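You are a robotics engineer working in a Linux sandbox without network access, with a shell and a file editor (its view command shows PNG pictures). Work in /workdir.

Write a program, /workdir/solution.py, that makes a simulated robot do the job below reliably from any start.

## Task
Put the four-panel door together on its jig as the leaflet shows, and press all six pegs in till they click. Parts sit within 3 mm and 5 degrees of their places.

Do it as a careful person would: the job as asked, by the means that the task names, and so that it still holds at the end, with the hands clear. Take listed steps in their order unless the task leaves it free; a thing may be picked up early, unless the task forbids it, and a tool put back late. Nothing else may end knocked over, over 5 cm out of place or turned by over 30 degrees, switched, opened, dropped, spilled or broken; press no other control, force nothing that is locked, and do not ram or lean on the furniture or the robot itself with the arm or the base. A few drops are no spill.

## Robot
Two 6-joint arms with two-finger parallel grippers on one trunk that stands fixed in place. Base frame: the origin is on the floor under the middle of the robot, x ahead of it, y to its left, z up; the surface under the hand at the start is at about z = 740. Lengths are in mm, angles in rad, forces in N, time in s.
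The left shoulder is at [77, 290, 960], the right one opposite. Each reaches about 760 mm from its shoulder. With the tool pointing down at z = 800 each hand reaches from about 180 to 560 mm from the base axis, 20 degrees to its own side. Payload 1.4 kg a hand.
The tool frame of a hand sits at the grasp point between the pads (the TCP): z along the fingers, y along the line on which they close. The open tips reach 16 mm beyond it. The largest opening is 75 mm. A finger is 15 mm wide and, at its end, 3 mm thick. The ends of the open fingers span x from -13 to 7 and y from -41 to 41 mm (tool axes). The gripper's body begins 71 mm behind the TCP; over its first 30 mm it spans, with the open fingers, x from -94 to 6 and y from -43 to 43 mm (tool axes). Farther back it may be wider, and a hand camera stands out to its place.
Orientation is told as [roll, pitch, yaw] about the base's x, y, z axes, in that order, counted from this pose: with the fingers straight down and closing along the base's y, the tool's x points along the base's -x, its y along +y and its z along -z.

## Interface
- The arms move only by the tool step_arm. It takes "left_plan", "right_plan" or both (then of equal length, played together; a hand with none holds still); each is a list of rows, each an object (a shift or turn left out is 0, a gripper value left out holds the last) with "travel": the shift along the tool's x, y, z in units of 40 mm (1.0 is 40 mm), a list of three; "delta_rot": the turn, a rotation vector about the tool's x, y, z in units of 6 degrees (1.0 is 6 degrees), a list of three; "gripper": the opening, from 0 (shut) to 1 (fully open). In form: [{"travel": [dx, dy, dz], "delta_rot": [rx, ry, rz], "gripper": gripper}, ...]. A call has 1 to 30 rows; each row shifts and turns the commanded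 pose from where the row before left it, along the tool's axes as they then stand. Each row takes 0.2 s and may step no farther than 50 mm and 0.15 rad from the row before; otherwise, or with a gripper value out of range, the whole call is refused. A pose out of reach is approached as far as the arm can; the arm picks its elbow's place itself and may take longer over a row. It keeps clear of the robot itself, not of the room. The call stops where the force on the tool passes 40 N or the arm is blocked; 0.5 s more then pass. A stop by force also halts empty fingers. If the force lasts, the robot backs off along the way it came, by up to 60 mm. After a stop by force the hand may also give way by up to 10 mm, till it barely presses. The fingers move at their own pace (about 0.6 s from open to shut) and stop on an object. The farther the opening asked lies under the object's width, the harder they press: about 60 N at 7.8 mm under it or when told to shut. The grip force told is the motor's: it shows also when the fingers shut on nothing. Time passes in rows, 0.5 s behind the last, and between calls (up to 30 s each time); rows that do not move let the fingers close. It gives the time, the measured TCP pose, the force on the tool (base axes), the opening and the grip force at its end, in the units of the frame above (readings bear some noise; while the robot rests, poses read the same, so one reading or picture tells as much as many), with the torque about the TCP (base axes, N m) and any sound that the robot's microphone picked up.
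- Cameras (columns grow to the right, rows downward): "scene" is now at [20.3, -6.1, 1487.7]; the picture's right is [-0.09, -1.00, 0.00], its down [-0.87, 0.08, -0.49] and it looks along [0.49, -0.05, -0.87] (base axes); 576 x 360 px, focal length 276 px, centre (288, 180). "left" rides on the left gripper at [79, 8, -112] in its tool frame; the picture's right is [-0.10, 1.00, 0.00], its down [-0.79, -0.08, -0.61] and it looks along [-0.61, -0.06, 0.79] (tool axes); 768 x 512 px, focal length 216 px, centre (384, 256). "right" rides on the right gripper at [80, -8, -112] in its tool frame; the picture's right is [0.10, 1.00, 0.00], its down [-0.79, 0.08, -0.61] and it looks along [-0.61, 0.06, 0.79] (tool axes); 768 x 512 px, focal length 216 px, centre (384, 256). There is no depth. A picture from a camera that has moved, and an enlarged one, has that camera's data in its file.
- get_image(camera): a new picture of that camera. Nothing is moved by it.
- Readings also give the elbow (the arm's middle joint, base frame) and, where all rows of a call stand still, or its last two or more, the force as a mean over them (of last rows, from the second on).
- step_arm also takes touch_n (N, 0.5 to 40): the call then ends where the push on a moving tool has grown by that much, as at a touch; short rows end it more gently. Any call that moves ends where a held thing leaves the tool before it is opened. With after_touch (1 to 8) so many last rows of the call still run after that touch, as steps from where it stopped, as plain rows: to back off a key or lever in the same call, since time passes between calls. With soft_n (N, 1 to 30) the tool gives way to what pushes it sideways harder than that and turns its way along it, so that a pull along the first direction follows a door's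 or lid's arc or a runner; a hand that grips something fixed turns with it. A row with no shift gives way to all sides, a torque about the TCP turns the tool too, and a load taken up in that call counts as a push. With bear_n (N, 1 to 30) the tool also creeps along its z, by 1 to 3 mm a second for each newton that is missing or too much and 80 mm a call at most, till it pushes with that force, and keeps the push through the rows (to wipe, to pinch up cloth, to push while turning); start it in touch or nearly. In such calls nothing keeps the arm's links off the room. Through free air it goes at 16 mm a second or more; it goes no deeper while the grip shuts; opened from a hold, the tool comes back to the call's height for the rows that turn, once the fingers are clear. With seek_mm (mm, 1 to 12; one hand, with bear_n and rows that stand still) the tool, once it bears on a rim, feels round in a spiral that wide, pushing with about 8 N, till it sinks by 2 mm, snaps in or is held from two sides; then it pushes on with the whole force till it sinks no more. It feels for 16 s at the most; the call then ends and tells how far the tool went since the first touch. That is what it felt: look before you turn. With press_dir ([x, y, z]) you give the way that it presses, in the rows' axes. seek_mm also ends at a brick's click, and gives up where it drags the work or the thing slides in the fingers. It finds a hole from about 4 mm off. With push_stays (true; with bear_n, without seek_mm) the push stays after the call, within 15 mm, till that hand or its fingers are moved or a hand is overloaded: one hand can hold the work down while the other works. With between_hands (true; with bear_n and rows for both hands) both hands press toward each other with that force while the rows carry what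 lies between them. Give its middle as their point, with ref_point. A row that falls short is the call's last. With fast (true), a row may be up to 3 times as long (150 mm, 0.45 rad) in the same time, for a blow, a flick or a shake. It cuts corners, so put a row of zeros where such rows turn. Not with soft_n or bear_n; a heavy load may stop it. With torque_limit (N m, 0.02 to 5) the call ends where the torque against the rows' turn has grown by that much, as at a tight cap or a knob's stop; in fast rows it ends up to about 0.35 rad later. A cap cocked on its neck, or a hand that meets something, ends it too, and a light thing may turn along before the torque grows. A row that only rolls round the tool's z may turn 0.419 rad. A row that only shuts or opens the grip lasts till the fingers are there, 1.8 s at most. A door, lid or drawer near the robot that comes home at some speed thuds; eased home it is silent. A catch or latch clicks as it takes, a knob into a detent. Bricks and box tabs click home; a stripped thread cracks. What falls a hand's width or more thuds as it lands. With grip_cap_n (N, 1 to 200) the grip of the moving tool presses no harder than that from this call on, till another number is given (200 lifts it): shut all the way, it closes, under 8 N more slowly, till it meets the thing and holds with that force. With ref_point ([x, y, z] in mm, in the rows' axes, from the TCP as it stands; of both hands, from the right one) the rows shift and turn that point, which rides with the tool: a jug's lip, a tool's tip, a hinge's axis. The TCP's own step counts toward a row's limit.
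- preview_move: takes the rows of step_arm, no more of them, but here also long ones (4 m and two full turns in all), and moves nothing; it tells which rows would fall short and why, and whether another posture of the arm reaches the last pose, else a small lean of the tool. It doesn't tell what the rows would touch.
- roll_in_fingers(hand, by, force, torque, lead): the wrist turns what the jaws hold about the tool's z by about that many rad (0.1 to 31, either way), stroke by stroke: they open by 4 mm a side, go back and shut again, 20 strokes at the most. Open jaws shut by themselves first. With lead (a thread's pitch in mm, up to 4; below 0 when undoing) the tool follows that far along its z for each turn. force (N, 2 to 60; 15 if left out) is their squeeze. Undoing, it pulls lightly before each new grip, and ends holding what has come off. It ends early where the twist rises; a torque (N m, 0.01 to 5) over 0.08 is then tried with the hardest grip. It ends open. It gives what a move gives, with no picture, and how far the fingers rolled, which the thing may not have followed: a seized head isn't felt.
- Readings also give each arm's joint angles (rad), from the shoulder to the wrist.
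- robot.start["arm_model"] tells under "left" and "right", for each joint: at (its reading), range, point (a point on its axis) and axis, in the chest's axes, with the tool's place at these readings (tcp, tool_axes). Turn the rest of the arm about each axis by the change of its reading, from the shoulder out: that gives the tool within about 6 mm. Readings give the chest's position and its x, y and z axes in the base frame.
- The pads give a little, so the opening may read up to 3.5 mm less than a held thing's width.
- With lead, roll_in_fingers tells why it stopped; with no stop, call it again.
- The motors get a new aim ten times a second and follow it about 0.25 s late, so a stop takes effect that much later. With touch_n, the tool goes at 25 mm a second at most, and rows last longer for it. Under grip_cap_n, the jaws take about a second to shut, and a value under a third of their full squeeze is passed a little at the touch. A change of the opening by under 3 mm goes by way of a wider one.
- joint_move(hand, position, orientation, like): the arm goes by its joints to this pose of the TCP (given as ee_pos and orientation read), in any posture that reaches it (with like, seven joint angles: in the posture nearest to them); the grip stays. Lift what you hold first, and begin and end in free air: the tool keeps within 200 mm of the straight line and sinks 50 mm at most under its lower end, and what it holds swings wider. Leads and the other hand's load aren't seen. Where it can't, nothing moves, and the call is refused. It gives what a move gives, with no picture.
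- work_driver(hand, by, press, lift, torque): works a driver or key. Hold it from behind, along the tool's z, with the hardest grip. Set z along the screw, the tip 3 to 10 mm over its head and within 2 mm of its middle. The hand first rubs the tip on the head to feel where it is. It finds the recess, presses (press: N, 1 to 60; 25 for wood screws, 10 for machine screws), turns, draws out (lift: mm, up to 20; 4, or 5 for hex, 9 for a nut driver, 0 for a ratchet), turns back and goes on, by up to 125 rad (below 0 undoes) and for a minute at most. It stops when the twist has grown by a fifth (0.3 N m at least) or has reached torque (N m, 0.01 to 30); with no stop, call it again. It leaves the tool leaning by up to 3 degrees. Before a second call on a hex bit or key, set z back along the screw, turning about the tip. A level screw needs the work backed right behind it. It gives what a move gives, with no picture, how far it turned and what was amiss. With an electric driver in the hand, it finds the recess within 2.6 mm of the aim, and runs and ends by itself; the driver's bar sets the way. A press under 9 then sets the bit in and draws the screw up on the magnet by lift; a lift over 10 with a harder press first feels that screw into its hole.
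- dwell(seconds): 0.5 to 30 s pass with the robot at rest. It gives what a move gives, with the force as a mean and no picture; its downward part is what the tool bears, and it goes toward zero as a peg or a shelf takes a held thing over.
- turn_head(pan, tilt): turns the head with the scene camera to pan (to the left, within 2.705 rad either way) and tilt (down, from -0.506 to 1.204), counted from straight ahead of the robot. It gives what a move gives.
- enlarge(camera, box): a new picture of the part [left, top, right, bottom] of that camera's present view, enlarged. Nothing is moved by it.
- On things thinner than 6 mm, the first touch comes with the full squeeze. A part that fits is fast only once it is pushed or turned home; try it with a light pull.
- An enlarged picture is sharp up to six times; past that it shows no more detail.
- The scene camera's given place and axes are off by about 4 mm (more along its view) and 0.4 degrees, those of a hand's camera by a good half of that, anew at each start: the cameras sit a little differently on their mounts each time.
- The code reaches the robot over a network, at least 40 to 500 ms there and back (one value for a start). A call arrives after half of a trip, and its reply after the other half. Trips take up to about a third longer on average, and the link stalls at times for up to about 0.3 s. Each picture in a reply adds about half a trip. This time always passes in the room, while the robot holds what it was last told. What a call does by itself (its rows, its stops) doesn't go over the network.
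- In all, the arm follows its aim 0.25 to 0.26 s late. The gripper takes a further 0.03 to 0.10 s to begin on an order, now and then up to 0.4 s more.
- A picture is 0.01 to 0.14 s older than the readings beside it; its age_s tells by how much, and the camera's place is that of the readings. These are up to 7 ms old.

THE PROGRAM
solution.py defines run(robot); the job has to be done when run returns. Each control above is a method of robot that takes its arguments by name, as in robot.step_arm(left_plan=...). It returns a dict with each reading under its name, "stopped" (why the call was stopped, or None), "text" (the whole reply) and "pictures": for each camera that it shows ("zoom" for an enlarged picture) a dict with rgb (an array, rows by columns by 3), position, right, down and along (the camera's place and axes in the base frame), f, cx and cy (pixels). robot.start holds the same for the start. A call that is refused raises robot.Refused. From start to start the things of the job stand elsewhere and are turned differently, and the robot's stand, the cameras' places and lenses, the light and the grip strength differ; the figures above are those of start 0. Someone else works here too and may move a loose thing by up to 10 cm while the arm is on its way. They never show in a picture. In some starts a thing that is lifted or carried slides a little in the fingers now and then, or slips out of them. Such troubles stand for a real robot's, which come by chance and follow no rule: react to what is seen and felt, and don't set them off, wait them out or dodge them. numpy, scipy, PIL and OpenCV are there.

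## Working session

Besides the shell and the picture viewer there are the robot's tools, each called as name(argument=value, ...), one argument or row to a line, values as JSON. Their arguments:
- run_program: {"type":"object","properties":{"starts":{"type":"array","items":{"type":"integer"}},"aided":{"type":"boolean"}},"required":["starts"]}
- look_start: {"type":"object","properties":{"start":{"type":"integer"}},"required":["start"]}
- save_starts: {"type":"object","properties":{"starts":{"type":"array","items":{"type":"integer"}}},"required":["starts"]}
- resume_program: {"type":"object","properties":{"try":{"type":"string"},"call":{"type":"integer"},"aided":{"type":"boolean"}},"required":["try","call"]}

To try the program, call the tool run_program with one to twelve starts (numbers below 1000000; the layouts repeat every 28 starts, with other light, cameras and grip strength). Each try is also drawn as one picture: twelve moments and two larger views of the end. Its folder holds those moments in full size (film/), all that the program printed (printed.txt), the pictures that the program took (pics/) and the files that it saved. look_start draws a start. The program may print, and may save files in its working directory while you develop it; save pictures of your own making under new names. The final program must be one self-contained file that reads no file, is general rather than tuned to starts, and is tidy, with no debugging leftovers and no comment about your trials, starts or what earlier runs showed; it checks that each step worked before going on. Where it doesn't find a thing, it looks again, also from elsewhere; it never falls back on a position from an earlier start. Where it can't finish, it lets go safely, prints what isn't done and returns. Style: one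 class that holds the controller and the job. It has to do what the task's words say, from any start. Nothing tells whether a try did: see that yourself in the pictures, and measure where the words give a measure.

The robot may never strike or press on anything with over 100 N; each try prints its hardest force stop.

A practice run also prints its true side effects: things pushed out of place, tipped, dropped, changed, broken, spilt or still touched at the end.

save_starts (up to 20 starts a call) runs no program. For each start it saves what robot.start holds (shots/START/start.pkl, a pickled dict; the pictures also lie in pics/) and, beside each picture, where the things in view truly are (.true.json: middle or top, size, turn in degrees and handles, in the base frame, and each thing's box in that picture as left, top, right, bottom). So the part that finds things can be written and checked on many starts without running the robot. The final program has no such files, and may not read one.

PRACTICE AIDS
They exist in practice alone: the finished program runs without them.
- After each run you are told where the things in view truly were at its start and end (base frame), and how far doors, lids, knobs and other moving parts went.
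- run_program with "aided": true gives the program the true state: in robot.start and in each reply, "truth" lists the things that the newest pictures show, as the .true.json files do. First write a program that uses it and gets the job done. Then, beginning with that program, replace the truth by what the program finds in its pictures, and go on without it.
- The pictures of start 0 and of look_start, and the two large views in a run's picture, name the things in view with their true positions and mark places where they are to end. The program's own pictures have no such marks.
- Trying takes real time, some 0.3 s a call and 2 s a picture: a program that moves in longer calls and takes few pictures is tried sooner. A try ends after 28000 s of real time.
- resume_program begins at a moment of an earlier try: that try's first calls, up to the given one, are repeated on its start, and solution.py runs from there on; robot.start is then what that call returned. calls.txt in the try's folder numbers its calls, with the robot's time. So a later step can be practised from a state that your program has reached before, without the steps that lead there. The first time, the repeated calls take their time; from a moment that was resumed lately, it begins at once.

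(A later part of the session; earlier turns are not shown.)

```bash
cd /workdir && cat src/30_kin.py src/40_motion.py
```

```text
    # ---------------------------------------------------------------- arm geometry

    @staticmethod
    def forward(arm, q):
        """TCP pose at joint angles q."""
        s = arm.side
        steps = (pose(arm.base, (0, 0, s * q[0])), pose((SHOULDER, 0, 0), (0, q[1], 0)),
                 pose((0, 0, UPPER_ARM), (0, q[2] - KINK, 0)), pose((0, 0, FOREARM), (0, q[3] + KINK, 0)),
                 pose((0, 0, WRIST_LINK), (s * (q[4] - np.pi / 2), 0, 0)), pose(turn=(0, 0, s * q[5])), pose(TOOL))
        return np.linalg.multi_dot(steps)

    def jacobian(self, arm, q):
        here = self.forward(arm, q)
        return np.array([twist(here, self.forward(arm, q + d)) for d in np.eye(6) * 1e-4]).T * 1e4

    @staticmethod
    def joints(arm, T, offset=0):
        """Joint angles for TCP poses, and how far (rad) they stay from the arm's limits."""
        s = arm.side
        wrist = T[..., :3, 3] - T[..., :3, :3] @ TOOL - arm.base
        azimuth = np.arctan2(wrist[..., 1], wrist[..., 0])
        c, n = np.cos(azimuth)[..., None], np.sin(azimuth)[..., None]
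        ahead, aside, above = c * T[..., 0, :3] + n * T[..., 1, :3], c * T[..., 1, :3] - n * T[..., 0, :3], T[..., 2, :3]
        lean = np.arctan2(ahead[..., 2], above[..., 2]) % (2 * np.pi)
        across = np.cos(lean)[..., None] * ahead - np.sin(lean)[..., None] * above
        out = np.hypot(wrist[..., 0], wrist[..., 1]) - SHOULDER - WRIST_LINK * np.sin(lean)
        up = wrist[..., 2] - WRIST_LINK * np.cos(lean)
        span = np.hypot(out, up)
        bend = np.arccos(np.clip((span ** 2 - UPPER_ARM ** 2 - FOREARM ** 2) / (2 * UPPER_ARM * FOREARM), -1, 1))
        lift = np.arctan2(out, up) - np.arctan2(FOREARM * np.sin(bend), UPPER_ARM + FOREARM * np.cos(bend))
        q = np.stack([s * azimuth, lift, bend + KINK, lean - lift - bend - KINK,
                      np.arccos(np.clip(s * aside[..., 2], -1, 1)), s * np.arctan2(-across[..., 1], across[..., 0])], -1)
        room = np.minimum(q - offset - arm.limits[:, 0], arm.limits[:, 1] - q + offset).min(-1)
        balls = np.einsum("...ij,mj->...mi", T[..., :3, :3], BALLS[:, :3]) + T[..., None, :3, 3]
        balls[..., 1] = abs(balls[..., 1])
        stand = (np.linalg.norm(np.maximum(balls - STAND, 0), axis=-1) - BALLS[:, 3]).min(-1) - 6
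        return q, np.minimum(room, np.minimum(UPPER_ARM + FOREARM - span, stand) / 150)

    def error_basis(self, arm, read, travelled):
        """How the offsets of the tool, the joints and the base show at the TCP."""
        q = self.joints(arm, read)[0]
        J, R = self.jacobian(arm, q), read[:3, :3]
        basis = np.c_[block_diag(1.5 * R, .01 * R), JOINT_OFFSET * J, .015 * J[:, 1:4] * np.sin(np.cumsum(q[1:4])),
                      .002 * J * np.clip(arm.slack + (q - arm.q) / BACKLASH, -1, 1), np.diag([8, 8, 1.5, .003, .006, .006])]
        return SimpleNamespace(q=q, basis=basis, local=.003 * J, travelled=travelled)

    def hand_error(self, arm, read):
        """Mean and covariance of the twist from a read pose to the true one, learnt from the looks."""
        looks = arm.looks[-30:]
        ahead = np.linalg.norm(twist(arm.read, read) * LEVER)
        points = looks + [self.error_basis(arm, read, arm.travelled + ahead)]
        basis, local = np.vstack([p.basis for p in points]), np.vstack([p.local for p in points])
        q, way = np.array([p.q for p in points]), np.array([p.travelled for p in points])
        alike = np.exp(-((q[:, None] - q) ** 2).sum(-1) / (2 * .5 ** 2))
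        recent = np.exp(-abs(way[:, None] - way) / 200)
        K = basis @ basis.T + local @ local.T * np.kron(alike, np.ones((6, 6)))
        K += np.kron(recent + .003 * np.eye(len(points)), np.diag([1, 1, .7, .004, .004, .004]) ** 2)
        if not looks:
            return np.zeros(6), K
        gain = np.linalg.solve(K[:-6, :-6], K[:-6, -6:]).T
        return gain @ np.concatenate([p.error for p in looks]), K[-6:, -6:] - gain @ K[:-6, -6:]

    def tool(self, arm):
        """Where the TCP truly is."""
        return moved(arm.read, self.hand_error(arm, arm.read)[0])

    def aim(self, arm, goal):
        """The pose to be read when the TCP is truly at the goal."""
        read = goal
        for _ in range(3):
            read = moved(goal, -self.hand_error(arm, read)[0])
        return read

    # ---------------------------------------------------------------- moving

    def play(self, arm, poses, grip=None, **options):
        """Send commanded poses, a row each. Returns the reply of the last call."""
        rows, last = [], arm.command
        for T in poses:
            start, change = last, twist(last, T)
            count = int(max(np.linalg.norm(change[:3]) / 48, np.linalg.norm(change[3:]) / .145)) + 1
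            for k in range(1, count + 1):
                step, last = inv(last) @ moved(start, change * k / count), moved(start, change * k / count)
                rows.append({"travel": (step[:3, 3] / 40).tolist(),
                             "delta_rot": (Rotation.from_matrix(step[:3, :3]).as_rotvec(degrees=True) / 6).tolist()})
        if grip is not None:
            rows[0]["gripper"] = float(np.clip(grip / 75, 0, 1))
        for k in range(0, len(rows), 30):
            reply = self.note(self.robot.step_arm(**{arm.name + "_plan": rows[k:k + 30]}, **options))
            if reply["stopped"]:
                arm.command = arm.read.copy()
                if arm.held and "left the tool" in reply["stopped"]:
                    self.lose(arm)
                return reply
        arm.command = last
        return reply

    def forget(self, part):
        """Give up what is known of a thing, so that the next survey searches for it."""
        self.things = self.without(part)
        if part.kind in GRASPS:
            self.lost.append(part)

    def lose(self, arm):
        """Take note that a thing is no longer between the fingers."""
        part, arm.held = arm.held, None
        part.pose = self.tool(arm) @ arm.grasp
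        self.trace("lost", part)
        self.forget(part)
        raise Setback("the %s slipped out of the %s hand" % (part.kind, arm.name))

    @staticmethod
    def burden(q):
        """How much the joints' lag is scaled in a posture: the shoulder's grows as the arm reaches out."""
        return np.array([1, max(np.sin(np.cumsum(q[1:4]) - (0, KINK, 0)) @ (.88, .5, .13), .5), 1, 1, 1, 1])

    def follow(self, arm, path, free=True, **options):
        """Lead the joints along a path, ahead of their friction. In free air their lag is learnt."""
        rest, poses, joint = arm.q, [], np.arange(6)
        for q in path:
            turns = abs(q - rest) > LEAST_TURN
            arm.way, rest = np.where(turns, q > rest, arm.way), np.where(turns, q, rest)
            poses.append(self.forward(arm, q + arm.lag[arm.way, joint] * self.burden(q)))
        far, arm.parked = abs(rest - arm.q) > .01, False
        reply = self.play(arm, poses, **options)
        miss = np.linalg.norm(twist(arm.read, self.forward(arm, path[-1])) * LEVER)
        if reply["stopped"] or miss > (45 if free else 75):
            raise Setback("the %s arm was held up" % arm.name)
        if free and miss < 20:
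            arm.lag[arm.way, joint] += .4 * far * (path[-1] - arm.q) / self.burden(arm.q)
            arm.lag = np.clip(arm.lag, LAG - .018, LAG + .018)
        return reply

    def line(self, arm, start, end, stride):
        """Joint angles along the straight line between two read poses, easing in at the end."""
        change = twist(start, end)
        length = np.linalg.norm(change * LEVER * (1, 1, 1, 2, 2, 2))
        shares = np.linspace(0, 1, int(length / stride) + 2)[1:]
        if length * shares[0] > 8:
            shares = np.insert(shares, -1, 1 - 3 / length)
        return [self.joints(arm, moved(start, change * share))[0] for share in shares]

    def glide(self, arm, *goals, stride=20, **options):
        """Move in straight lines through true poses."""
        stops = [arm.read] + [self.aim(arm, goal) for goal in goals]
        return self.follow(arm, [q for a, b in zip(stops, stops[1:]) for q in self.line(arm, a, b, stride)], **options)

    def settle(self, arm, goal, within=1.0, tries=4):
        """Nudge the TCP till it rests at a true pose. Returns how far off it stays."""
        target = self.aim(arm, goal)
        for _ in range(tries):
            if not within < np.linalg.norm(twist(arm.read, target) * LEVER) < 10:
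                break
            self.play(arm, [moved(arm.command, twist(arm.read, target))])
        return np.linalg.norm(twist(arm.read, target) * LEVER)

    def bearing(self, arm, goal, force, point):
        """The pose to aim for so that the springy joints, held back at the goal, bear on a point with this force."""
        J = self.jacobian(arm, arm.q)
        return moved(goal, J @ (J.T @ np.r_[force, np.cross(point - goal[:3, 3], force)] / STIFFNESS))

    def press(self, arm, force):
        """Bear straight down with this force, by the joints' own springiness."""
        q = arm.q - force * self.jacobian(arm, arm.q)[2] / STIFFNESS
        return self.play(arm, [self.forward(arm, q + .7 * arm.lag[(q > arm.q).astype(int), np.arange(6)])] * 2)

    def cruising(self, arm, T):
        """The pose lifted till the hand and what it holds pass over everything on the table."""
        hangs = T[2, 3] - apply(T @ arm.grasp, SHAPES[arm.held.kind].corners)[:, 2].min() if arm.held else 0
        return self.raised(arm, T, CRUISE_Z + max(hangs - 25, 0))

    def raised(self, arm, T, z):
        """The pose lifted to a height, drawn toward the arm's base where it would be out of reach."""
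        T = moved(T, [0, 0, max(z - T[2, 3], 0)])
        inward = unit((arm.base - T[:3, 3]) * (1, 1, 0))
        options = [moved(T, inward * d) for d in range(0, 90, 6)]
        return max(options, key=lambda option: min(self.joints(arm, option)[1], .06))

    def above(self, arm, goal, height):
        """A true pose within reach, so much higher than the goal."""
        read = self.aim(arm, goal)
        return moved(goal, self.raised(arm, read, read[2, 3] + height)[:3, 3] - read[:3, 3])

    def travel(self, arm, goal, grip=None):
        """Go to a true pose over everything that lies on the table."""
        target = self.aim(arm, goal)
        up, over = self.cruising(arm, arm.read), self.cruising(arm, target)
        a, b = self.joints(arm, up)[0], self.joints(arm, over)[0]
        count = int(max(abs(b - a) / (.07, .08, .1, .1, .1, .13))) + 1
        swing = [self.forward(arm, a + (b - a) * k / count) for k in range(1, count + 1)]
        path = (self.line(arm, arm.read, up, 25) + [self.joints(arm, self.cruising(arm, T))[0] for T in swing]
                + self.line(arm, over, target, 20))
        return self.follow(arm, path, grip=grip)

    def set_grip(self, arm, width, **options):
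        return self.play(arm, [arm.command], grip=width, **options)

    def park(self, arm):
        """Move a hand out of the head's view. What it holds stays low over the table."""
        low = moved(grasp_pose(300, -arm.side * 500, arm.side * .1, .8), (0, 0, CRUISE_Z - 20))
        self.travel(arm, low if arm.held else pose((190, -arm.side * 520, 1000)) @ DOWN)
        arm.parked = True
```

```bash
cd /workdir && cat src/50_look.py src/55_survey.py
```

```text
    # ---------------------------------------------------------------- looking

    def picture(self, name, whole=None, camera=None, around=None, zoom=1):
        """A new picture, or an enlarged one of the part of a whole picture around a point."""
        if whole is None:
            picture = dict(self.robot.get_image(camera=name)["pictures"][name])
        else:
            size = np.array(whole["rgb"].shape[1::-1])
            corner = np.clip(self.project(whole, camera, around) - size / zoom / 2, 0, size - size / zoom)
            reply = self.robot.enlarge(camera=name, box=np.r_[corner, corner + size / zoom].tolist())
            picture = dict(reply["pictures"]["zoom"], zoom=zoom)
        picture["image"] = picture["rgb"].astype(np.float32) * self.gains[name]
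        return picture

    def eye_from_fingertips(self, arm):
        """Where the hand's camera sits on the tool, by how it sees the open fingertips; None if unclear."""
        picture = self.picture(arm.name, self.robot.start["pictures"][arm.name], arm.mount, (6, 0, 10), 4)
        ys, zs = np.arange(-11, 11, .15), np.arange(2, 30, .15)
        A, b = np.zeros((3, 3)), np.zeros(3)
        for side in (-1, 1):
            tip = np.array([6.2, side * (arm.width / 2 + 1.65), 15.3])
            grid = np.stack(np.broadcast_arrays(tip[0], tip[1] + ys[None], zs[:, None]), -1)
            patch = self.sample(picture["image"], self.project(picture, arm.mount, grid))
            patch = cv2.GaussianBlur(patch, (0, 0), 1.5).mean(-1)
            ground, finger = np.median(patch[-20:]), np.percentile(patch[:20], 8)
            labels = cv2.connectedComponents((patch < (ground + finger) / 2).astype(np.uint8))[1]
            if finger > .8 * ground or not labels[0].any():
                return None
            rows, columns = np.nonzero(labels == np.bincount(labels[0][labels[0] > 0]).argmax())
            end = rows > rows.max() - 12
            if not 120 < end.sum() < 360 or rows.max() > len(zs) - 20:
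                return None
            ray = unit((tip[0], tip[1] + ys[columns[end]].mean(), zs[np.sort(rows)[-8]]) - arm.mount[:3, 3])
            A += np.eye(3) - np.outer(ray, ray)
            b += tip - ray * (ray @ tip)
        eye = np.linalg.solve(A, b)
        return eye if np.linalg.norm(eye - arm.mount[:3, 3]) < 10 else None

    def calibrate(self, arm):
        """Place the hand's camera, from two views of the fingertips that agree."""
        eyes = []
        for k in range(8):
            self.travel(arm, pose((200 + 30 * (k % 2), -arm.side * (300 + 25 * k), 980)) @ DOWN, grip=75)
            eye = self.eye_from_fingertips(arm)
            if eye is not None:
                alike = [other for other in eyes if np.linalg.norm(other - eye) < .8]
                eyes.append(eye)
                if alike:
                    eyes = [eye, alike[0]]
                    break
        self.trace("eyes", k, np.array(eyes).reshape(-1, 3) - arm.mount[:3, 3])
        if eyes:
            arm.mount[:3, 3] = np.median(eyes, 0)
        self.park(arm)

    @staticmethod
    def hand(arm, tool, rides=True):
        """The fingers and the gripper's body, which hide part of every view."""
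        jaw = pose((0, arm.width / 2, 0))
        return [thing("finger", tool @ jaw, rides=rides), thing("palm", tool, rides=rides),
                thing("finger", tool @ np.diag([1.0, -1, 1, 1]) @ jaw, rides=rides)]

    @staticmethod
    def doubt_of(t):
        """How a thing that is looked for may have moved."""
        if t.kind == "peg":
            return PINCHED if t.rides else STANDS
        return HELD if t.rides else LEANS if t.fallen else SWINGS if t.kind == "rail" and t.placed else TOUCHED

    def look(self, arm, targets=(), around=None, zoom=3, learn=True):
        """Locate the hand, what it holds and the things near it. Returns the TCP's pose, or None."""
        error, covariance = self.hand_error(arm, arm.read)
        tool = moved(arm.read, error)
        lever = np.eye(6)
        lever[:3, 3:] = np.cross(tool[:3, :3] @ arm.mount[:3, 3], np.eye(3))
        doubt = lever @ np.linalg.cholesky(covariance + np.diag([1, 1, 1, .004, .004, .004]) ** 2)
        if arm.held:
            arm.held.pose = tool @ arm.grasp
        pictures = [self.picture(arm.name)]
        if around is not None:
            pictures.append(self.picture(arm.name, pictures[0], tool @ arm.mount, around, zoom))
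        near = [t for t in self.things if np.linalg.norm(t.pose[:2, 3] - tool[:2, 3]) < (420 if t.doubt is None else 300)]
        before = [(t.pose, t.doubt) for t in near]
        rough = np.sqrt(covariance.diagonal()[3:].max())
        for span in (0, .05) if rough < .015 else (.14 if rough > .03 else .05,):
            camera = tool @ arm.mount
            for t, (T, own) in zip(near, before):
                sought = any(t is k for k in targets) or t.rides and t.kind != "peg"
                t.pose, t.doubt = T, self.doubt_of(t) if sought else None if t.rides else own
            scene = near + self.hand(arm, tool)
            if span:
                camera = self.aim_roughly(pictures[0], camera, scene, [t for t in near if not t.rides], tool[:3, 3], span)
                for t in scene:
                    t.pose = camera @ inv(tool @ arm.mount) @ t.pose if t.rides else t.pose
            result = self.fit(pictures, camera, doubt * (2 if span else 1), scene, near,
                              (12, 8, 5, 3, 2) if span else (12, 6, 3, 2) if targets else (7, 4, 2))
            sure = [t for t in near if t.found > .38 * t.shown and not t.rides]
            worked = sum(t.found for t in sure) > max(40, .35 * sum(t.shown for t in near if not t.rides))
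            if worked and all(self.seen(t) or t.shown < 20 for t in targets):
                break
        self.trace("look", arm, pictures, result, near, worked, twist(tool, result.camera @ inv(arm.mount)))
        for t, (T, own) in zip(near, before):
            wanted = t.rides or any(t is k for k in targets)
            wanted |= not t.placed and np.linalg.norm(T[:2, 3] - tool[:2, 3]) < 170
            t.pose, t.doubt = t.pose if worked and wanted and self.seen(t) else T, own
        if not worked:
            return None
        tool = result.camera @ inv(arm.mount)
        if arm.held:
            arm.grasp = inv(tool) @ arm.held.pose if self.seen(arm.held) else arm.grasp
            arm.held.pose = tool @ arm.grasp
        if learn:
            arm.looks.append(self.error_basis(arm, arm.read, arm.travelled))
            arm.looks[-1].error = twist(arm.read, tool)
        return tool

    @staticmethod
    def seen(t):
        """Whether the last fit found a thing where it was looked for."""
        return t.found >= 10 and t.found > .5 * t.shown

    # ---------------------------------------------------------------- finding things

    @staticmethod
    def distance(kind, points):
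        """Signed distance of points, in a thing's own axes, from its blocks."""
        planes, points = SHAPES[kind].planes, np.asarray(points)
        depths = planes[..., :3] @ points.reshape(-1, 3).T + planes[..., 3:]
        return depths.max(1).min(0).reshape(points.shape[:-1])

    def footprint(self, t, level=9):
        """Distance of each cell of the table's map from a thing."""
        local = apply(inv(t.pose), TABLE_MAP)
        local[..., 2] = level
        near = np.hypot(local[..., 0], local[..., 1]) < SHAPES[t.kind].radius + 40
        away = np.full(near.shape, 40.0)
        away[near] = self.distance(t.kind, local[near])
        return away

    def apart(self, a, b):
        """How far two things are from each other, as seen from above."""
        local = apply(inv(flat(*b.pose[:2, 3], 0, yaw_of(b.pose))) @ a.pose, SHAPES[a.kind].edges[:, :3])
        local[:, 2] = 7
        return self.distance(b.kind, local).min()

    def without(self, *things):
        return [t for t in self.things if not any(t is other for other in things)]

    def map_table(self):
        """Enlarged pictures from the head, and how much each cell of the table's map looks like each material."""
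        whole = self.picture("scene")
        camera = self.camera_pose(whole)
        tiles = [self.picture("scene", whole, camera, (x, y, TABLE_Z), 3)
                 for x, side in ((640, 480), (310, 440)) for y in (-side, 0, side)]
        for picture in [whole] + tiles:
            pixel = self.project(picture, camera, TABLE_MAP)
            inside = ((pixel > 2) & (pixel < np.array(picture["rgb"].shape[1::-1]) - 2)).all(-1)
            seen = self.sample(cv2.GaussianBlur(picture["image"], (0, 0), .7), pixel)
            image = seen if picture is whole else np.where(inside[..., None], seen, image)
        colour = self.chroma(image)
        image *= np.exp(4.9 - np.median(colour[..., 2][self.mismatch(colour, TABLE) < 2]))
        return SimpleNamespace(whole=whole, tiles=tiles, camera=camera, image=image, maps=self.likeness({"image": image}, .3))

    def matches(self, kind, layers, yaws):
        """For each cell, how well a thing of this kind fits there, and at which yaw.

        Each layer is a map with the band of distances from the thing in which it should be high.
        """
        reach = int(SHAPES[kind].radius / CELL) + 8
        steps = np.arange(-reach, reach + 1) * CELL
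        scores = []
        for yaw in yaws:
            score = 0
            for layer, level, low, high in layers:
                cells = np.stack(np.broadcast_arrays(steps[:, None], steps[None], level), -1)
                away = self.distance(kind, apply(flat(0, 0, 0, -yaw), cells))
                band = ((away > low) & (away < high)).astype(np.float32)
                score = score + cv2.filter2D(layer, -1, band / band.sum(), borderType=cv2.BORDER_CONSTANT)
            scores.append(score / len(layers))
        return np.max(scores, 0), np.asarray(yaws)[np.argmax(scores, 0)]

    def match_at(self, kind, score, yaw, doubt):
        cell = np.unravel_index(score.argmax(), score.shape)
        return thing(kind, flat(*TABLE_MAP[cell][:2], TABLE_Z, yaw[cell]), doubt)

    def find_fixtures(self, view):
        """The jig, the rack and the pegs that stand in it; None unless they show clearly."""
        table, dark = view.maps[..., TABLE], view.maps[..., [MAT, RACK, PEG]].sum(-1)
        wood = view.maps[..., WOOD] + view.maps[..., ORANGE]
        score, yaw = self.matches("jig", [(dark + wood, 4, -np.inf, 0), (wood, 12, -np.inf, 0), (table, 4, 4, 14)],
                                  np.arange(-.6, .61, .05))
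        jig = self.match_at("jig", score, yaw, TOUCHED)
        outside = self.footprint(jig, 4) > 6
        score, yaw = self.matches("rack", [(dark * outside, 9, -np.inf, 0), (table, 9, 7, 13)], np.arange(0, np.pi, .06))
        rack = self.match_at("rack", score, yaw, TOUCHED)
        self.fit(view.tiles, view.camera, np.zeros((6, 6)), [jig, rack], [jig, rack], (5, 3, 2))
        if not (self.seen(jig) and self.seen(rack)):
            return None
        jig.doubt, rack.doubt = None, RESTING
        pegs = [thing("peg", rack.pose @ flat((k - 2.5) * RACK_PITCH, 0, 4), STANDS / 2) for k in range(6)]
        return [jig, rack] + pegs

    def find_parts(self, view):
        """The missing parts that show on the map, lying flat on the table or the jig's board."""
        fixed, wanted = [t for t in self.things if not t.rides], {kind: self.missing(kind) for kind in GRASPS}
        free = np.min([self.footprint(t, 14 if t is self.jig else 9) for t in fixed if t.kind != "peg"], 0) > 4
        board = self.footprint(self.jig, 4) < 8
        ground = view.maps[..., TABLE] + view.maps[..., MAT] * board
        wood = view.maps[..., WOOD] + view.maps[..., RACK] * ~board
        scores = {kind: self.matches(kind, [((view.maps[..., ORANGE] if kind == "panel" else wood) * free, 9, -np.inf, 1),
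                                            (np.maximum(ground, .7 * ~free), 9, 8, 14)], np.arange(0, np.pi, np.pi / 48))
                  for kind in wanted if wanted[kind]}
        parts = []
        for _ in range(2 * sum(wanted.values())):
            kinds = [kind for kind in scores if sum(t.kind == kind for t in parts) < wanted[kind]]
            kind = max(kinds, key=lambda kind: scores[kind][0].max(), default=None)
            if kind is None or scores[kind][0].max() < .65:
                break
            part = self.match_at(kind, *scores[kind], TOUCHED)
            if self.distance("jig", apply(inv(self.jig.pose) @ part.pose, (0, 0, 4))) < 0:
                part.pose[2, 3], part.fallen = TABLE_Z + BOARD, True
            self.fit(view.tiles, view.camera, np.zeros((6, 6)), fixed + parts + [part], [part], (5, 3, 2))
            self.trace("found", part, round(float(scores[kind][0].max()), 2), part.found, part.shown)
            taken = self.footprint(part) < 8
            for other in scores if self.seen(part) else [kind]:
                scores[other][0][taken] = 0
            if self.seen(part):
                part.doubt = RESTING
                parts.append(part)
        return parts

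    def face_stile(self, view, stile):
        """Turn the stile's axes so that its holes, and so its groove, are at +x."""
        spots = np.array([(x, k * RAIL_PITCH + y, THICK) for x in (5.7, 7.7, 9.7) for y in (-2, 0, 2) for k in (-1, 0, 1)])
        shade = [0, 0]
        for tile in view.tiles:
            pixels = self.project(tile, view.camera, apply(stile.pose, [spots, spots * (-1, 1, 1)]))
            inside = ((pixels > 2) & (pixels < np.array(tile["rgb"].shape[1::-1]) - 2)).all((0, 2))
            shade += (self.sample(tile["image"], pixels).mean(-1) * inside).sum(1)
        if shade[1] < shade[0]:
            stile.pose = stile.pose @ flat(0, 0, 0, np.pi)

    def map_clutter(self, view):
        """Signed distance of each cell from whatever else stands about, and from the table's edge."""
        odd = self.mismatch(self.chroma(cv2.blur(view.image, (3, 3))), TABLE) > 2.5
        known = [self.footprint(t, 4 if t.kind == "jig" else 9) for t in self.things if not t.rides]
        odd &= (np.min(known, 0) > 16) & (TABLE_MAP[..., 0] > 300)
        odd = cv2.morphologyEx(odd.astype(np.uint8), cv2.MORPH_CLOSE, np.ones((3, 3)))
        _, labels, stats, _ = cv2.connectedComponentsWithStats(cv2.morphologyEx(odd, cv2.MORPH_OPEN, np.ones((4, 4))))
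        odd = ((stats[labels, cv2.CC_STAT_AREA] * CELL ** 2 > 3000) & (labels > 0)).astype(np.uint8)
        return CELL * (cv2.distanceTransform(1 - odd, cv2.DIST_L2, 5) - cv2.distanceTransform(odd, cv2.DIST_L2, 5))

    def ground(self, points, things):
        """The height of what lies under each of these points."""
        sky = points.mean(0) + (0, 0, 3e4)
        return sky[2] + self.cast(sky, points - sky, things)[0] * (points - sky)[:, 2]

    def rested(self, kind, x, y, yaw, things, roll=0):
        """The pose in which a part, rolled about its length and let down, comes to rest on these things."""
        rolled = pose(turn=(roll, 0, 0) if kind == "rail" else (0, roll, 0)) @ pose((0, 0, -THICK / 2))
        points = apply(rolled, SHAPES[kind].edges[:, :3])
        least = self.ground(apply(flat(x, y, TABLE_Z, yaw), points), things) - points[:, 2]
        slopes = [(-.2, .2) if roll else (None, None)] * 2
        z, dx, dy = linprog((1, 0, 0), -np.c_[np.ones(len(points)), points[:, :2]], -least, bounds=[(0, None)] + slopes).x
        return flat(x, y, z, yaw) @ pose(turn=np.arctan([dy, -dx, 0])) @ rolled

    def lean_on(self, part, things, eye):
        """Move a part along the line of sight, which a picture leaves open, till it just touches what is under it."""
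        shifts = np.arange(-15, 40)[:, None] * unit(eye - part.pose[:3, 3])
        points = apply(part.pose, SHAPES[part.kind].edges[::2, :3]) + shifts[:, None]
        gaps = [points[..., 2] - TABLE_Z] + [self.distance(t.kind, apply(inv(t.pose), points)) for t in things]
        part.pose = moved(part.pose, shifts[np.argmax(np.min(gaps, (0, 2)) > -1.5)])

    def search(self, view, lost, things):
        """Find a part about where it was lost, though it may lean or lie on these things; None if it doesn't show."""
        middle = np.r_[lost.pose[:2, 3], TABLE_Z + THICK]
        pictures = [self.picture("scene", view.whole, view.camera, middle, 3 if lost.kind == "stile" else 4)]
        near = [thing(t.kind, t.pose, RESTING) for t in things if np.linalg.norm(t.pose[:3, 3] - middle) < 380]

        def explained(extra, tracked, reaches):
            self.fit(pictures, view.camera, np.zeros((6, 6)), near + extra, tracked, reaches)
            for t in tracked:
                t.doubt = None
            return sum(t.found for t in tracked)

        before, best, most = explained([], near, (5, 3, 2)), None, 20
        spread = np.linspace(0, 1 + lost.searches % 3, 400)[:, None] ** .7 * (40, 40, .6)
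        rolls, lost.searches = itertools.cycle((0, .9, 0, -.9, 0, np.pi / 2)), lost.searches + 1
        for (x, y, yaw), roll in zip(self.random.normal((*middle[:2], yaw_of(lost.pose)), spread), rolls):
            part = thing(lost.kind, self.rested(lost.kind, x, y, yaw, near, roll), LEANS * (2, 2, .5, 1, 1, 2))
            if explained([part], [part], (5, 3, 2)) > max(most, .6 * part.shown):
                self.lean_on(part, near, view.camera[:3, 3])
                gain = explained([part], near + [part], (2,)) - before
                if gain > max(most, .5 * part.shown):
                    best, most = part, gain
                    if gain > .85 * part.shown:
                        break
        self.trace("searched", lost, best, most, best and (best.found, best.shown))
        if best:
            best.fallen = apply(best.pose, SHAPES[best.kind].corners)[:, 2].max() > TABLE_Z + THICK + 5 or best.pose[2, 2] < .8
            best.pose = best.pose if best.fallen else flat(*best.pose[:2, 3], TABLE_Z, yaw_of(best.pose))
            best.doubt = LEANS / 2 if best.fallen else RESTING
        return best

    def place_fixtures(self, view):
        """Take note of where the jig and the rack stand. If one has moved, so has all that is on it."""
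        found = self.find_fixtures(view)
        if not self.things and not found:
            raise Setback("the jig and the peg rack can't be made out")
        self.things = self.things or found
        self.jig, rack = self.things[:2]
        loads = [t for t in self.things if t.placed], [t for t in self.loose("peg") if self.apart(t, rack) < 0 and not t.rides]
        for old, new, load in zip(self.things, found or (), loads):
            T = new.pose @ flat(0, 0, 0, np.pi * (new.pose[:3, 0] @ old.pose[:3, 0] < 0))
            if np.linalg.norm(twist(old.pose, T) * LEVER) > 8:
                self.trace("MOVED", old.kind, twist(old.pose, T) * (1, 1, 1, 57, 57, 57))
                for t in load + [old]:
                    t.pose = T @ inv(old.pose) @ t.pose
                for arm in self.arms.values():
                    arm.oriented &= old is rack

    def missing(self, kind):
        return sum(slot[0] == kind for slot in SLOTS) - sum(t.kind == kind for t in self.things)

    def survey(self):
        """Look over the table, with the arms out of the way, for every part that isn't on the jig yet.

        A part that may be hidden under a held or a fallen one is taken to lie where it lay.
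        """
        for arm in self.arms.values():
            if not arm.parked:
                self.park(arm)
        self.note(self.robot.turn_head(pan=.12 * np.sin(2 * self.surveys), tilt=1.0 - .06 * np.sin(1.3 * self.surveys)))
        self.surveys += 1
        view = self.map_table()
        self.place_fixtures(view)
        for arm in self.arms.values():
            if arm.held:
                arm.held.pose = self.tool(arm) @ arm.grasp
        covers = self.lost + [t for t in self.things if t.rides or t.fallen]
        known = [t for kind in GRASPS for t in self.loose(kind) if all(self.apart(t, cover) > 60 for cover in covers)]
        self.things, fresh = self.without(*known), []
        for part in self.find_parts(view):
            same = [t for t in known if t.kind == part.kind and np.linalg.norm(t.pose[:3, 3] - part.pose[:3, 3]) < 6
                    and abs(np.sin(yaw_of(t.pose) - yaw_of(part.pose))) < .06]
            self.things += same[:1] or [part]
            fresh += [part] * (not same)
        for lost in self.lost:
            doubtful = [t for t in fresh if t.kind == lost.kind and min(self.apart(t, other) for other in self.without(t)) < 5]
            if doubtful or self.missing(lost.kind):
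                doubtful = doubtful[:1] * (not self.missing(lost.kind))
                part = self.search(view, (doubtful + [lost])[0], self.without(*doubtful))
                if part:
                    self.things, fresh = self.without(*doubtful) + [part], fresh + [part]
        self.lost.sort(key=lambda lost: -min((self.apart(t, lost) for t in fresh if t.kind == lost.kind), default=0))
        self.lost = [t for kind in GRASPS for t in [t for t in self.lost if t.kind == kind][:self.missing(kind)]]
        for part in fresh:
            if part.kind == "stile":
                self.face_stile(view, part)
        self.clutter = self.map_clutter(view)

    def read_grooves(self, arm, rail, tool, end):
        """Tell from the notches beside one of its tenons which sides of a rail are grooved; None if unclear."""
        camera = tool @ arm.mount
        picture = self.picture(arm.name, self.robot.start["pictures"][arm.name], camera, apply(rail.pose, (end * 55, 0, 9)), 5)
        ys, zs = np.arange(12.2, 16.1, .25), np.arange(15.5, 2, -.25)
        notches = []
        for side in (1, -1):
            face = np.stack(np.broadcast_arrays(end * 54.6, side * ys[None], zs[:, None]), -1)
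            patch = self.sample(picture["image"], self.project(picture, camera, apply(rail.pose, face)))
            shade = np.log(patch.reshape(len(zs), 2, -1, 3).mean(2) + 3)
            steps = shade[:-3] - shade[3:]
            notches.append(float(abs(2 * steps[4:-4] - steps[:-8] - steps[8:]).max()))
        self.trace("grooves", np.round(notches, 2).tolist())
        if max(notches) < .5 or any(.3 < notch < .5 for notch in notches):
            return None
        return int(notches[0] > .4) - int(notches[1] > .4)

    def inspect(self, rail):
        """Look at a rail's ends from close by. Returns whether it became clear which of its sides are grooved."""
        views = [(end, offset, tilt) for end in (1, -1) for offset in (45, 20, 70) for tilt in np.arange(0, .75, .1)]
        poses = np.array([grasp_pose(end * offset, 0, np.pi * (end > 0), tilt, 26) for end, offset, tilt in views])
        beyond = np.array([abs(apply(T, self.arms["left"].mount[:3, 3])[0]) for T in poses])
        room = np.array([self.room(arm, rail.pose @ poses) for arm in self.arms.values()])
        cost = abs(beyond - 150) / 20 + .15 / np.clip(room, .01, .3) + [(2 * (tilt - .3)) ** 2 for _, _, tilt in views]
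        cost[(room < .05) | (self.clearance(rail.pose @ poses, 54, rail) < 6)] = np.inf
        for _ in range(4):
            side, k = np.unravel_index(cost.argmin(), cost.shape)
            if not np.isfinite(cost[side, k]):
                break
            arm = self.arms[HANDS[side]]
            tool = self.approach(arm, rail, poses[k], 54, (45, 0))
            rail.groove = self.read_grooves(arm, rail, tool, views[k][0])
            if rail.groove is not None:
                return True
            cost[side] += [3 * (end == views[k][0]) for end, _, _ in views]
            cost[side, k] = np.inf
        return False
```

```bash
cd /workdir && cat src/60_plan.py; sed -n 1,190p src/70_handle.py
```

```text
    # ---------------------------------------------------------------- planning

    def room(self, arm, poses):
        """How far the joints stay from their limits at true TCP poses."""
        return self.joints(arm, poses, self.joints(arm, self.tool(arm))[0] - arm.q)[1]

    def gaps(self, points, ignore=None):
        """Distance of points from the things on the table. Clutter is taken to rise from its rim."""
        gap = self.sample(self.clutter, (points - TABLE_MAP[0, 0])[..., 1::-1] / CELL + .5)
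        gap = np.minimum(np.maximum(gap, .8 * gap + .6 * (points[..., 2] - TABLE_Z - 20)), 30)
        low = points[..., 2] < TABLE_Z + 70
        for t in self.things:
            kind = "room for a peg" if t.kind == "peg" else t.kind
            reach = SHAPES[kind].radius + 30
            near = low & (abs(points[..., 1] - t.pose[1, 3]) < reach) & (abs(points[..., 0] - t.pose[0, 3]) < reach)
            if t is not ignore and not t.rides and near.any():
                gap[near] = np.minimum(gap[near], self.distance(kind, apply(inv(t.pose), points[near])))
        return gap

    def clearance(self, poses, opening, ignore=None, off_table=True, held=np.zeros((0, 3))):
        """The least room round the hand and points of what it holds. All but its body may be let near the table."""
        if not len(poses):
            return np.zeros(0)
        jaw = FINGER + (0, opening / 2, 0)
        points = np.tensordot(poses[:, :3, :3], np.vstack([held, jaw, jaw * (1, -1, 1), BODY]), (2, 1)).swapaxes(1, 2)
        points = points + poses[:, None, :3, 3]
        height = points[..., 2] - TABLE_Z
        height[:, :-len(BODY)] += 0 if off_table else 20
        gap = np.minimum(self.gaps(points, ignore), height)
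        gap[:, -len(BODY):] -= 8
        return gap.min(1)

    def grasp_costs(self, part, places, spare=SPARE_OPENING, fine=False):
        """For each arm and grasp, the cost of holding the part at all these places; inf where it can't.

        Fine work is dearer near the ends of an arm's reach.
        """
        ways = GRASPS[part.kind]
        poses = np.array(places)[:, None] @ ways.poses
        room = np.array([self.room(arm, poses).min(0) for arm in self.arms.values()])
        gap, reached = np.zeros(len(ways.cost)), room.max(0) > .05
        if reached.any():
            gap[reached] = np.min([self.clearance(T[reached], ways.width + spare, part) for T in poses], 0)
        cost = ways.cost + .15 / np.clip(room, .01, .3) + 4 / np.clip(gap, 1, 6) + 50 * fine * np.maximum(.2 - room, 0)
        return np.where((room > .05) & (gap > 2.5), cost, np.inf)

    @staticmethod
    def turns_for(part, y):
        """The turns, 0 or half round, in which a part may go into its place."""
        if part.kind == "stile":
            return [0]
        if part.kind == "rail":
            return [turn for turn, side in ((0, 1), (np.pi, -1)) if part.groove == -side * np.sign(y)]
        return [0, np.pi]

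    def slot_costs(self, part, slots):
        """The cost of each arm and grasp for sliding a part in, by its place and its turn."""
        start, end = SLIDES[part.kind]
        unfit = np.where(GRASPS[part.kind].rakes, np.inf, 0)
        return {(slot, turn): unfit + self.grasp_costs(
                    part, self.jig.pose @ flats((start, end, end), slot[2] + np.array([0, -4, 4]), BOARD, turn), 6, True)
                for slot in slots for turn in self.turns_for(part, slot[2])}

    def free_spots(self, part):
        """Poses on the open table, before the robot, where a part can be passed on or gripped anew."""
        size = SHAPES[part.kind].corners[:, :2].max(0) + 10
        outline = np.array([(x, y, 9, 1) for x, y in itertools.product(*(np.linspace(-s, s, int(s / 8) + 2) for s in size))])
        x, y, yaw = np.meshgrid(range(260, 581, 40), range(-560, 561, 40), np.arange(12) * np.pi / 6)
        spots = flats(x, y, TABLE_Z, yaw).reshape(-1, 4, 4)
        points = (spots @ outline.T).swapaxes(1, 2)[..., :3]
        aside = self.distance("room to work", apply(inv(self.jig.pose), points)).min(1) > 0
        return spots[aside & (self.gaps(points, part).min(1) > 12) & (points[..., 0].min(1) > 215)]

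    def route(self, part, there):
        """The cheapest way of a part to a place, given the costs there, or to a spot where it is put down first."""
        arms, ways = list(self.arms.values()), GRASPS[part.kind].poses
        here = self.grasp_costs(part, [part.pose])
        routes = [(here + cost, None, slot, turn) for (slot, turn), cost in there.items()]
        if there and np.isfinite(here.min()) and min(r[0].min() for r in routes) > 7:
            onward = np.min(list(there.values()), 0)
            spots = self.free_spots(part)
            reach = np.array([self.room(arm, spots[:, None] @ ways) for arm in arms]).swapaxes(0, 1)
            reach = np.where(reach > .05, .15 / np.clip(reach, .01, .3), np.inf)
            rough = (here + reach).min((1, 2)) + (onward + reach).min((1, 2))
            for spot in spots[np.argsort(rough + np.hypot(spots[:, 0, 3] - 350, spots[:, 1, 3]) / 400)[:20]]:
                cost = self.grasp_costs(part, [spot])
                routes.append((here + cost + (cost + onward).min() + 2, spot, None, 0))
        cost, spot, slot, turn = min(routes, key=lambda r: r[0].min(), default=(here + np.inf, None, None, 0))
        arm, way = np.unravel_index(cost.argmin(), cost.shape)
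        return SimpleNamespace(part=part, cost=cost.min(), arm=arms[arm], grasp=ways[way], spot=spot, slot=slot, turn=turn)

    # ---------------------------------------------------------------- handling parts

    def use(self, arm):
        """Clear the way for an arm."""
        for other in self.arms.values():
            if other is not arm and not other.parked:
                self.park(other)

    def loose(self, kind):
        return [t for t in self.things if t.kind == kind and not t.placed]

    def sight(self, arm, part, **options):
        """Look at a part that has to be in view."""
        tool = self.look(arm, [part], **options)
        if tool is None or not self.seen(part):
            if part.kind != "peg":
                self.forget(part)
            raise Setback("the %s isn't where it was" % part.kind)
        return tool

    def approach(self, arm, part, place, opening, heights):
        """Come down toward a TCP pose given in a part's axes, looking at the part from each height."""
        self.use(arm)
        self.travel(arm, self.above(arm, part.pose @ place, heights[0]), grip=opening)
        self.sight(arm, part)
        planned = None
        for _ in range(3):
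            goal = part.pose @ place
            if self.room(arm, goal) < .01 or self.clearance(goal[None], opening, part)[0] < 0:
                break
            if planned is not None and np.linalg.norm(twist(planned, goal) * LEVER) < 10:
                return tool
            self.glide(arm, self.above(arm, goal, heights[1]))
            planned, tool = goal, self.sight(arm, part)
        raise Setback("the %s lies differently" % part.kind)

    def pick(self, arm, part, grasp):
        """Grip a part and measure how it sits in the fingers."""
        width = GRASPS[part.kind].width
        self.approach(arm, part, grasp, width + SPARE_OPENING, (65, 22))
        self.glide(arm, part.pose @ grasp, stride=10)
        self.settle(arm, part.pose @ grasp, 1.5, 3)
        self.set_grip(arm, 0, grip_cap_n=GRASPS[part.kind].force)
        if not -4.5 < arm.width - width < 2.5:
            raise Setback("the fingers missed the %s" % part.kind)
        self.look(arm, [part])
        arm.held, arm.grasp, arm.origin = part, inv(self.tool(arm)) @ part.pose, part.pose
        part.rides, part.fallen, part.doubt = True, False, RESTING

    def let_go(self, arm, level, spare):
        """Open the fingers from a part that rests at this height, and rise."""
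        part, tool = arm.held, self.tool(arm)
        T = tool @ arm.grasp
        self.set_grip(arm, arm.width + spare)
        part.pose, part.rides, arm.held = flat(*T[:2, 3], level, yaw_of(T)), False, None
        self.glide(arm, self.above(arm, tool, 30), stride=10, free=False)

    def put_down(self, arm, spot):
        part = arm.held
        self.use(arm)
        self.travel(arm, self.above(arm, spot @ inv(arm.grasp), 25))
        self.look(arm)
        self.glide(arm, moved(spot, [0, 0, -2]) @ inv(arm.grasp), stride=8, free=False)
        self.let_go(arm, spot[2, 3], SPARE_OPENING)
        self.look(arm, [part])

    def lay_open(self, part):
        """Move a part to where it can be seen from all sides."""
        cost = self.grasp_costs(part, [part.pose])
        if not np.isfinite(cost.min()):
            return self.nudge(part) if part.fallen else self.fetch(part)
        side, way = np.unravel_index(cost.argmin(), cost.shape)
        arm = self.arms[HANDS[side]]
        self.pick(arm, part, GRASPS[part.kind].poses[way])
        self.release(arm)

    def bring(self, kind, uses):
        """Pick up a part, by way of the table if need be. Returns the arm and the place that the part is for.

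        uses tells for a part what each arm and grasp costs at each place.
        """
        for _ in range(9):
            costs = [(self.grasp_costs(part, [part.pose]).min(), part) for part in self.loose(kind)]
            handy = [part for cost, part in sorted(costs, key=lambda pair: pair[0]) if np.isfinite(cost)]
            far = [part for cost, part in costs if not np.isfinite(cost)]
            if kind == "rail" and handy and handy[0].groove is None:
                if not self.inspect(handy[0]):
                    self.lay_open(handy[0])
                continue
            routes = (self.route(part, uses(part)) for part in handy)
            route = next((route for route in routes if np.isfinite(route.cost)), None)
            if route is None and not far:
                for part in handy:
                    part.groove = None
                raise Setback("no fitting %s can be found and gripped" % kind)
            if route is None:
                self.fetch(min(far, key=lambda part: part.pose[0, 3]))
                continue
            self.trace("route", route.slot, route.cost, route.arm.name, route.part.pose[:2, 3], route.grasp[:3, 3], route.grasp[:3, 2],
                       route.spot is not None and (route.spot[:2, 3], yaw_of(route.spot)))
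            arm, part = route.arm, route.part
            self.pick(arm, part, route.grasp)
            if route.spot is None:
                arm.grasp, arm.origin = [arm.grasp, arm.origin] @ flat(0, 0, 0, route.turn)
                part.groove = part.groove and part.groove * round(np.cos(route.turn))
                return arm, route.slot
            self.put_down(arm, route.spot)
        raise Setback("the %s can't be gripped the right way" % kind)

    def held_at(self, arm, lead, x, y, yaw, z, force):
        """The TCP's goal for a point lead of the held part to be at (x, y) on the jig and bear on it; yaw in degrees."""
        T = self.jig.pose @ flat(x, y, BOARD + z, np.radians(yaw))
        return self.bearing(arm, T @ inv(arm.grasp @ flat(*lead)), self.jig.pose[:3, :2] @ force, apply(T, (0, 0, THICK / 2)))

    def on_jig(self, part, point=(0, 0, 0)):
        return apply(inv(self.jig.pose) @ part.pose, point)

    def rails(self):
        """The rails on the jig, from right to left."""
        return sorted((t for t in self.things if t.kind == "rail" and t.placed), key=lambda t: self.on_jig(t)[1])

    def stile(self):
        return next(t for t in self.things if t.kind == "stile")

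    def caught(self, part, slot):
        """Whether a part lies in line with its place, and so far in that it can be pushed home."""
        T = inv(self.jig.pose) @ part.pose
        x, y, z = T[:3, 3]
        return CAUGHT[part.kind] < x < slot[1] + 5 and abs(y - slot[2]) < 10 and z < BOARD + 6 and abs(T[1, 0]) < .12

    def enter_rail(self, arm, slot):
        """Put one corner of the tenon into the mortise, bring it to that side, then straighten and push."""
        part, (_, home, y) = arm.held, slot

        def goal(x, aside, yaw=0, z=-1, force=(0, 0)):
            return self.held_at(arm, (RAIL_END, 0), x, y + aside, yaw, z, force)

        self.travel(arm, goal(-24, 3, 8, 28))
        self.look(arm)
        for low, force in ((-1.5, .7), (-1, 1.5), (-3, 2), (0, 3), (-5, 3)):
            self.glide(arm, goal(-22, 3, 8, 7))
            self.look(arm)
            self.glide(arm, goal(-17, 3, 8, low - 3.5), goal(8, 3, 8, low, (force, 0)), stride=4, free=False)
            self.glide(arm, goal(8, 2, 8, low, (force, 0)), goal(8, -6, 8, low, (force, -2 * force)),
                       goal(12, -5, 2, low, (force, -force)), goal(18, -3, force=(force, 0)), goal(27, 0, force=(force, 0)),
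                       stride=4, free=False)
            self.look(arm, learn=False)
            self.trace("rail", part, force)
            if 10 < home - self.on_jig(part)[0] < 14:
                self.glide(arm, goal(22, 0, force=(3, 0)), stride=4, free=False)
                self.look(arm, learn=False)
                self.trace("rail again", part)
            if self.caught(part, slot):
                self.glide(arm, goal(22 - max(home - self.on_jig(part)[0], 0), 0, -np.sign(y)), stride=3, free=False)
                self.let_go(arm, TABLE_Z + BOARD, 12)
                return
            self.glide(arm, goal(-15, 0, 0, 0), stride=6, free=False)
        raise Setback("the rail's tenon doesn't go in")

    def enter_between_rails(self, arm, slot):
        """Lead a panel or muntin in between the rails' tenons, outer corner first, and on into the grooves."""
        part, side = arm.held, int(np.sign(slot[2]))
        lead, rails = 27.3 if part.kind == "panel" else 4.6, [self.rails()[k] for k in (1, 1 + side)]

        def goal(x, y, yaw=0, z=0, force=0):
            return self.held_at(arm, (lead, 0), x, y, -side * yaw, z, (force, 0))

        self.travel(arm, goal(-146, slot[2], 6, 28))
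        self.look(arm, rails)
        for low, force in ((0, 0), (-2, .7), (0, 1.5), (-4, 2)):
            self.glide(arm, goal(-145, slot[2], 6, 7))
            self.look(arm, rails)
            inner, outer = (self.on_jig(rail, (-RAIL_END, 0, 0)) for rail in rails)
            play = side * (outer[1] - inner[1]) - 2 * (TENON_SIDE + TONGUE_SIDE)
            first = outer[1] - side * (TENON_SIDE + TONGUE_SIDE + max(3, play / 2))
            middle = inner[1] + side * (TENON_SIDE + TONGUE_SIDE + max(2, play / 2))
            x = max(inner[0], outer[0])
            self.trace("play", inner, outer, play)
            self.glide(arm, goal(x - 11, first, 6, low - 1.5), stride=5, free=False)
            self.glide(arm, goal(x + 1, first, 6, low), goal(x + 1, middle + side, 6, low), goal(x + 10, middle, 0, low - 1.5),
                       goal(x + 17, middle, 0, low - 1.5, force), stride=3, free=False)
            self.look(arm, rails, learn=False)
            self.trace("between", part, *rails)
            if self.on_jig(part, (lead, 0, 0))[0] > x + 5:
                self.glide(arm, goal(-84, (2 * middle + slot[2]) / 3, 0, low - 1.5, force), stride=3, free=False)
                self.look(arm, rails, learn=False)
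                self.trace("entered", part, *rails)
            if self.caught(part, slot):
                self.let_go(arm, TABLE_Z + BOARD, 8)
```

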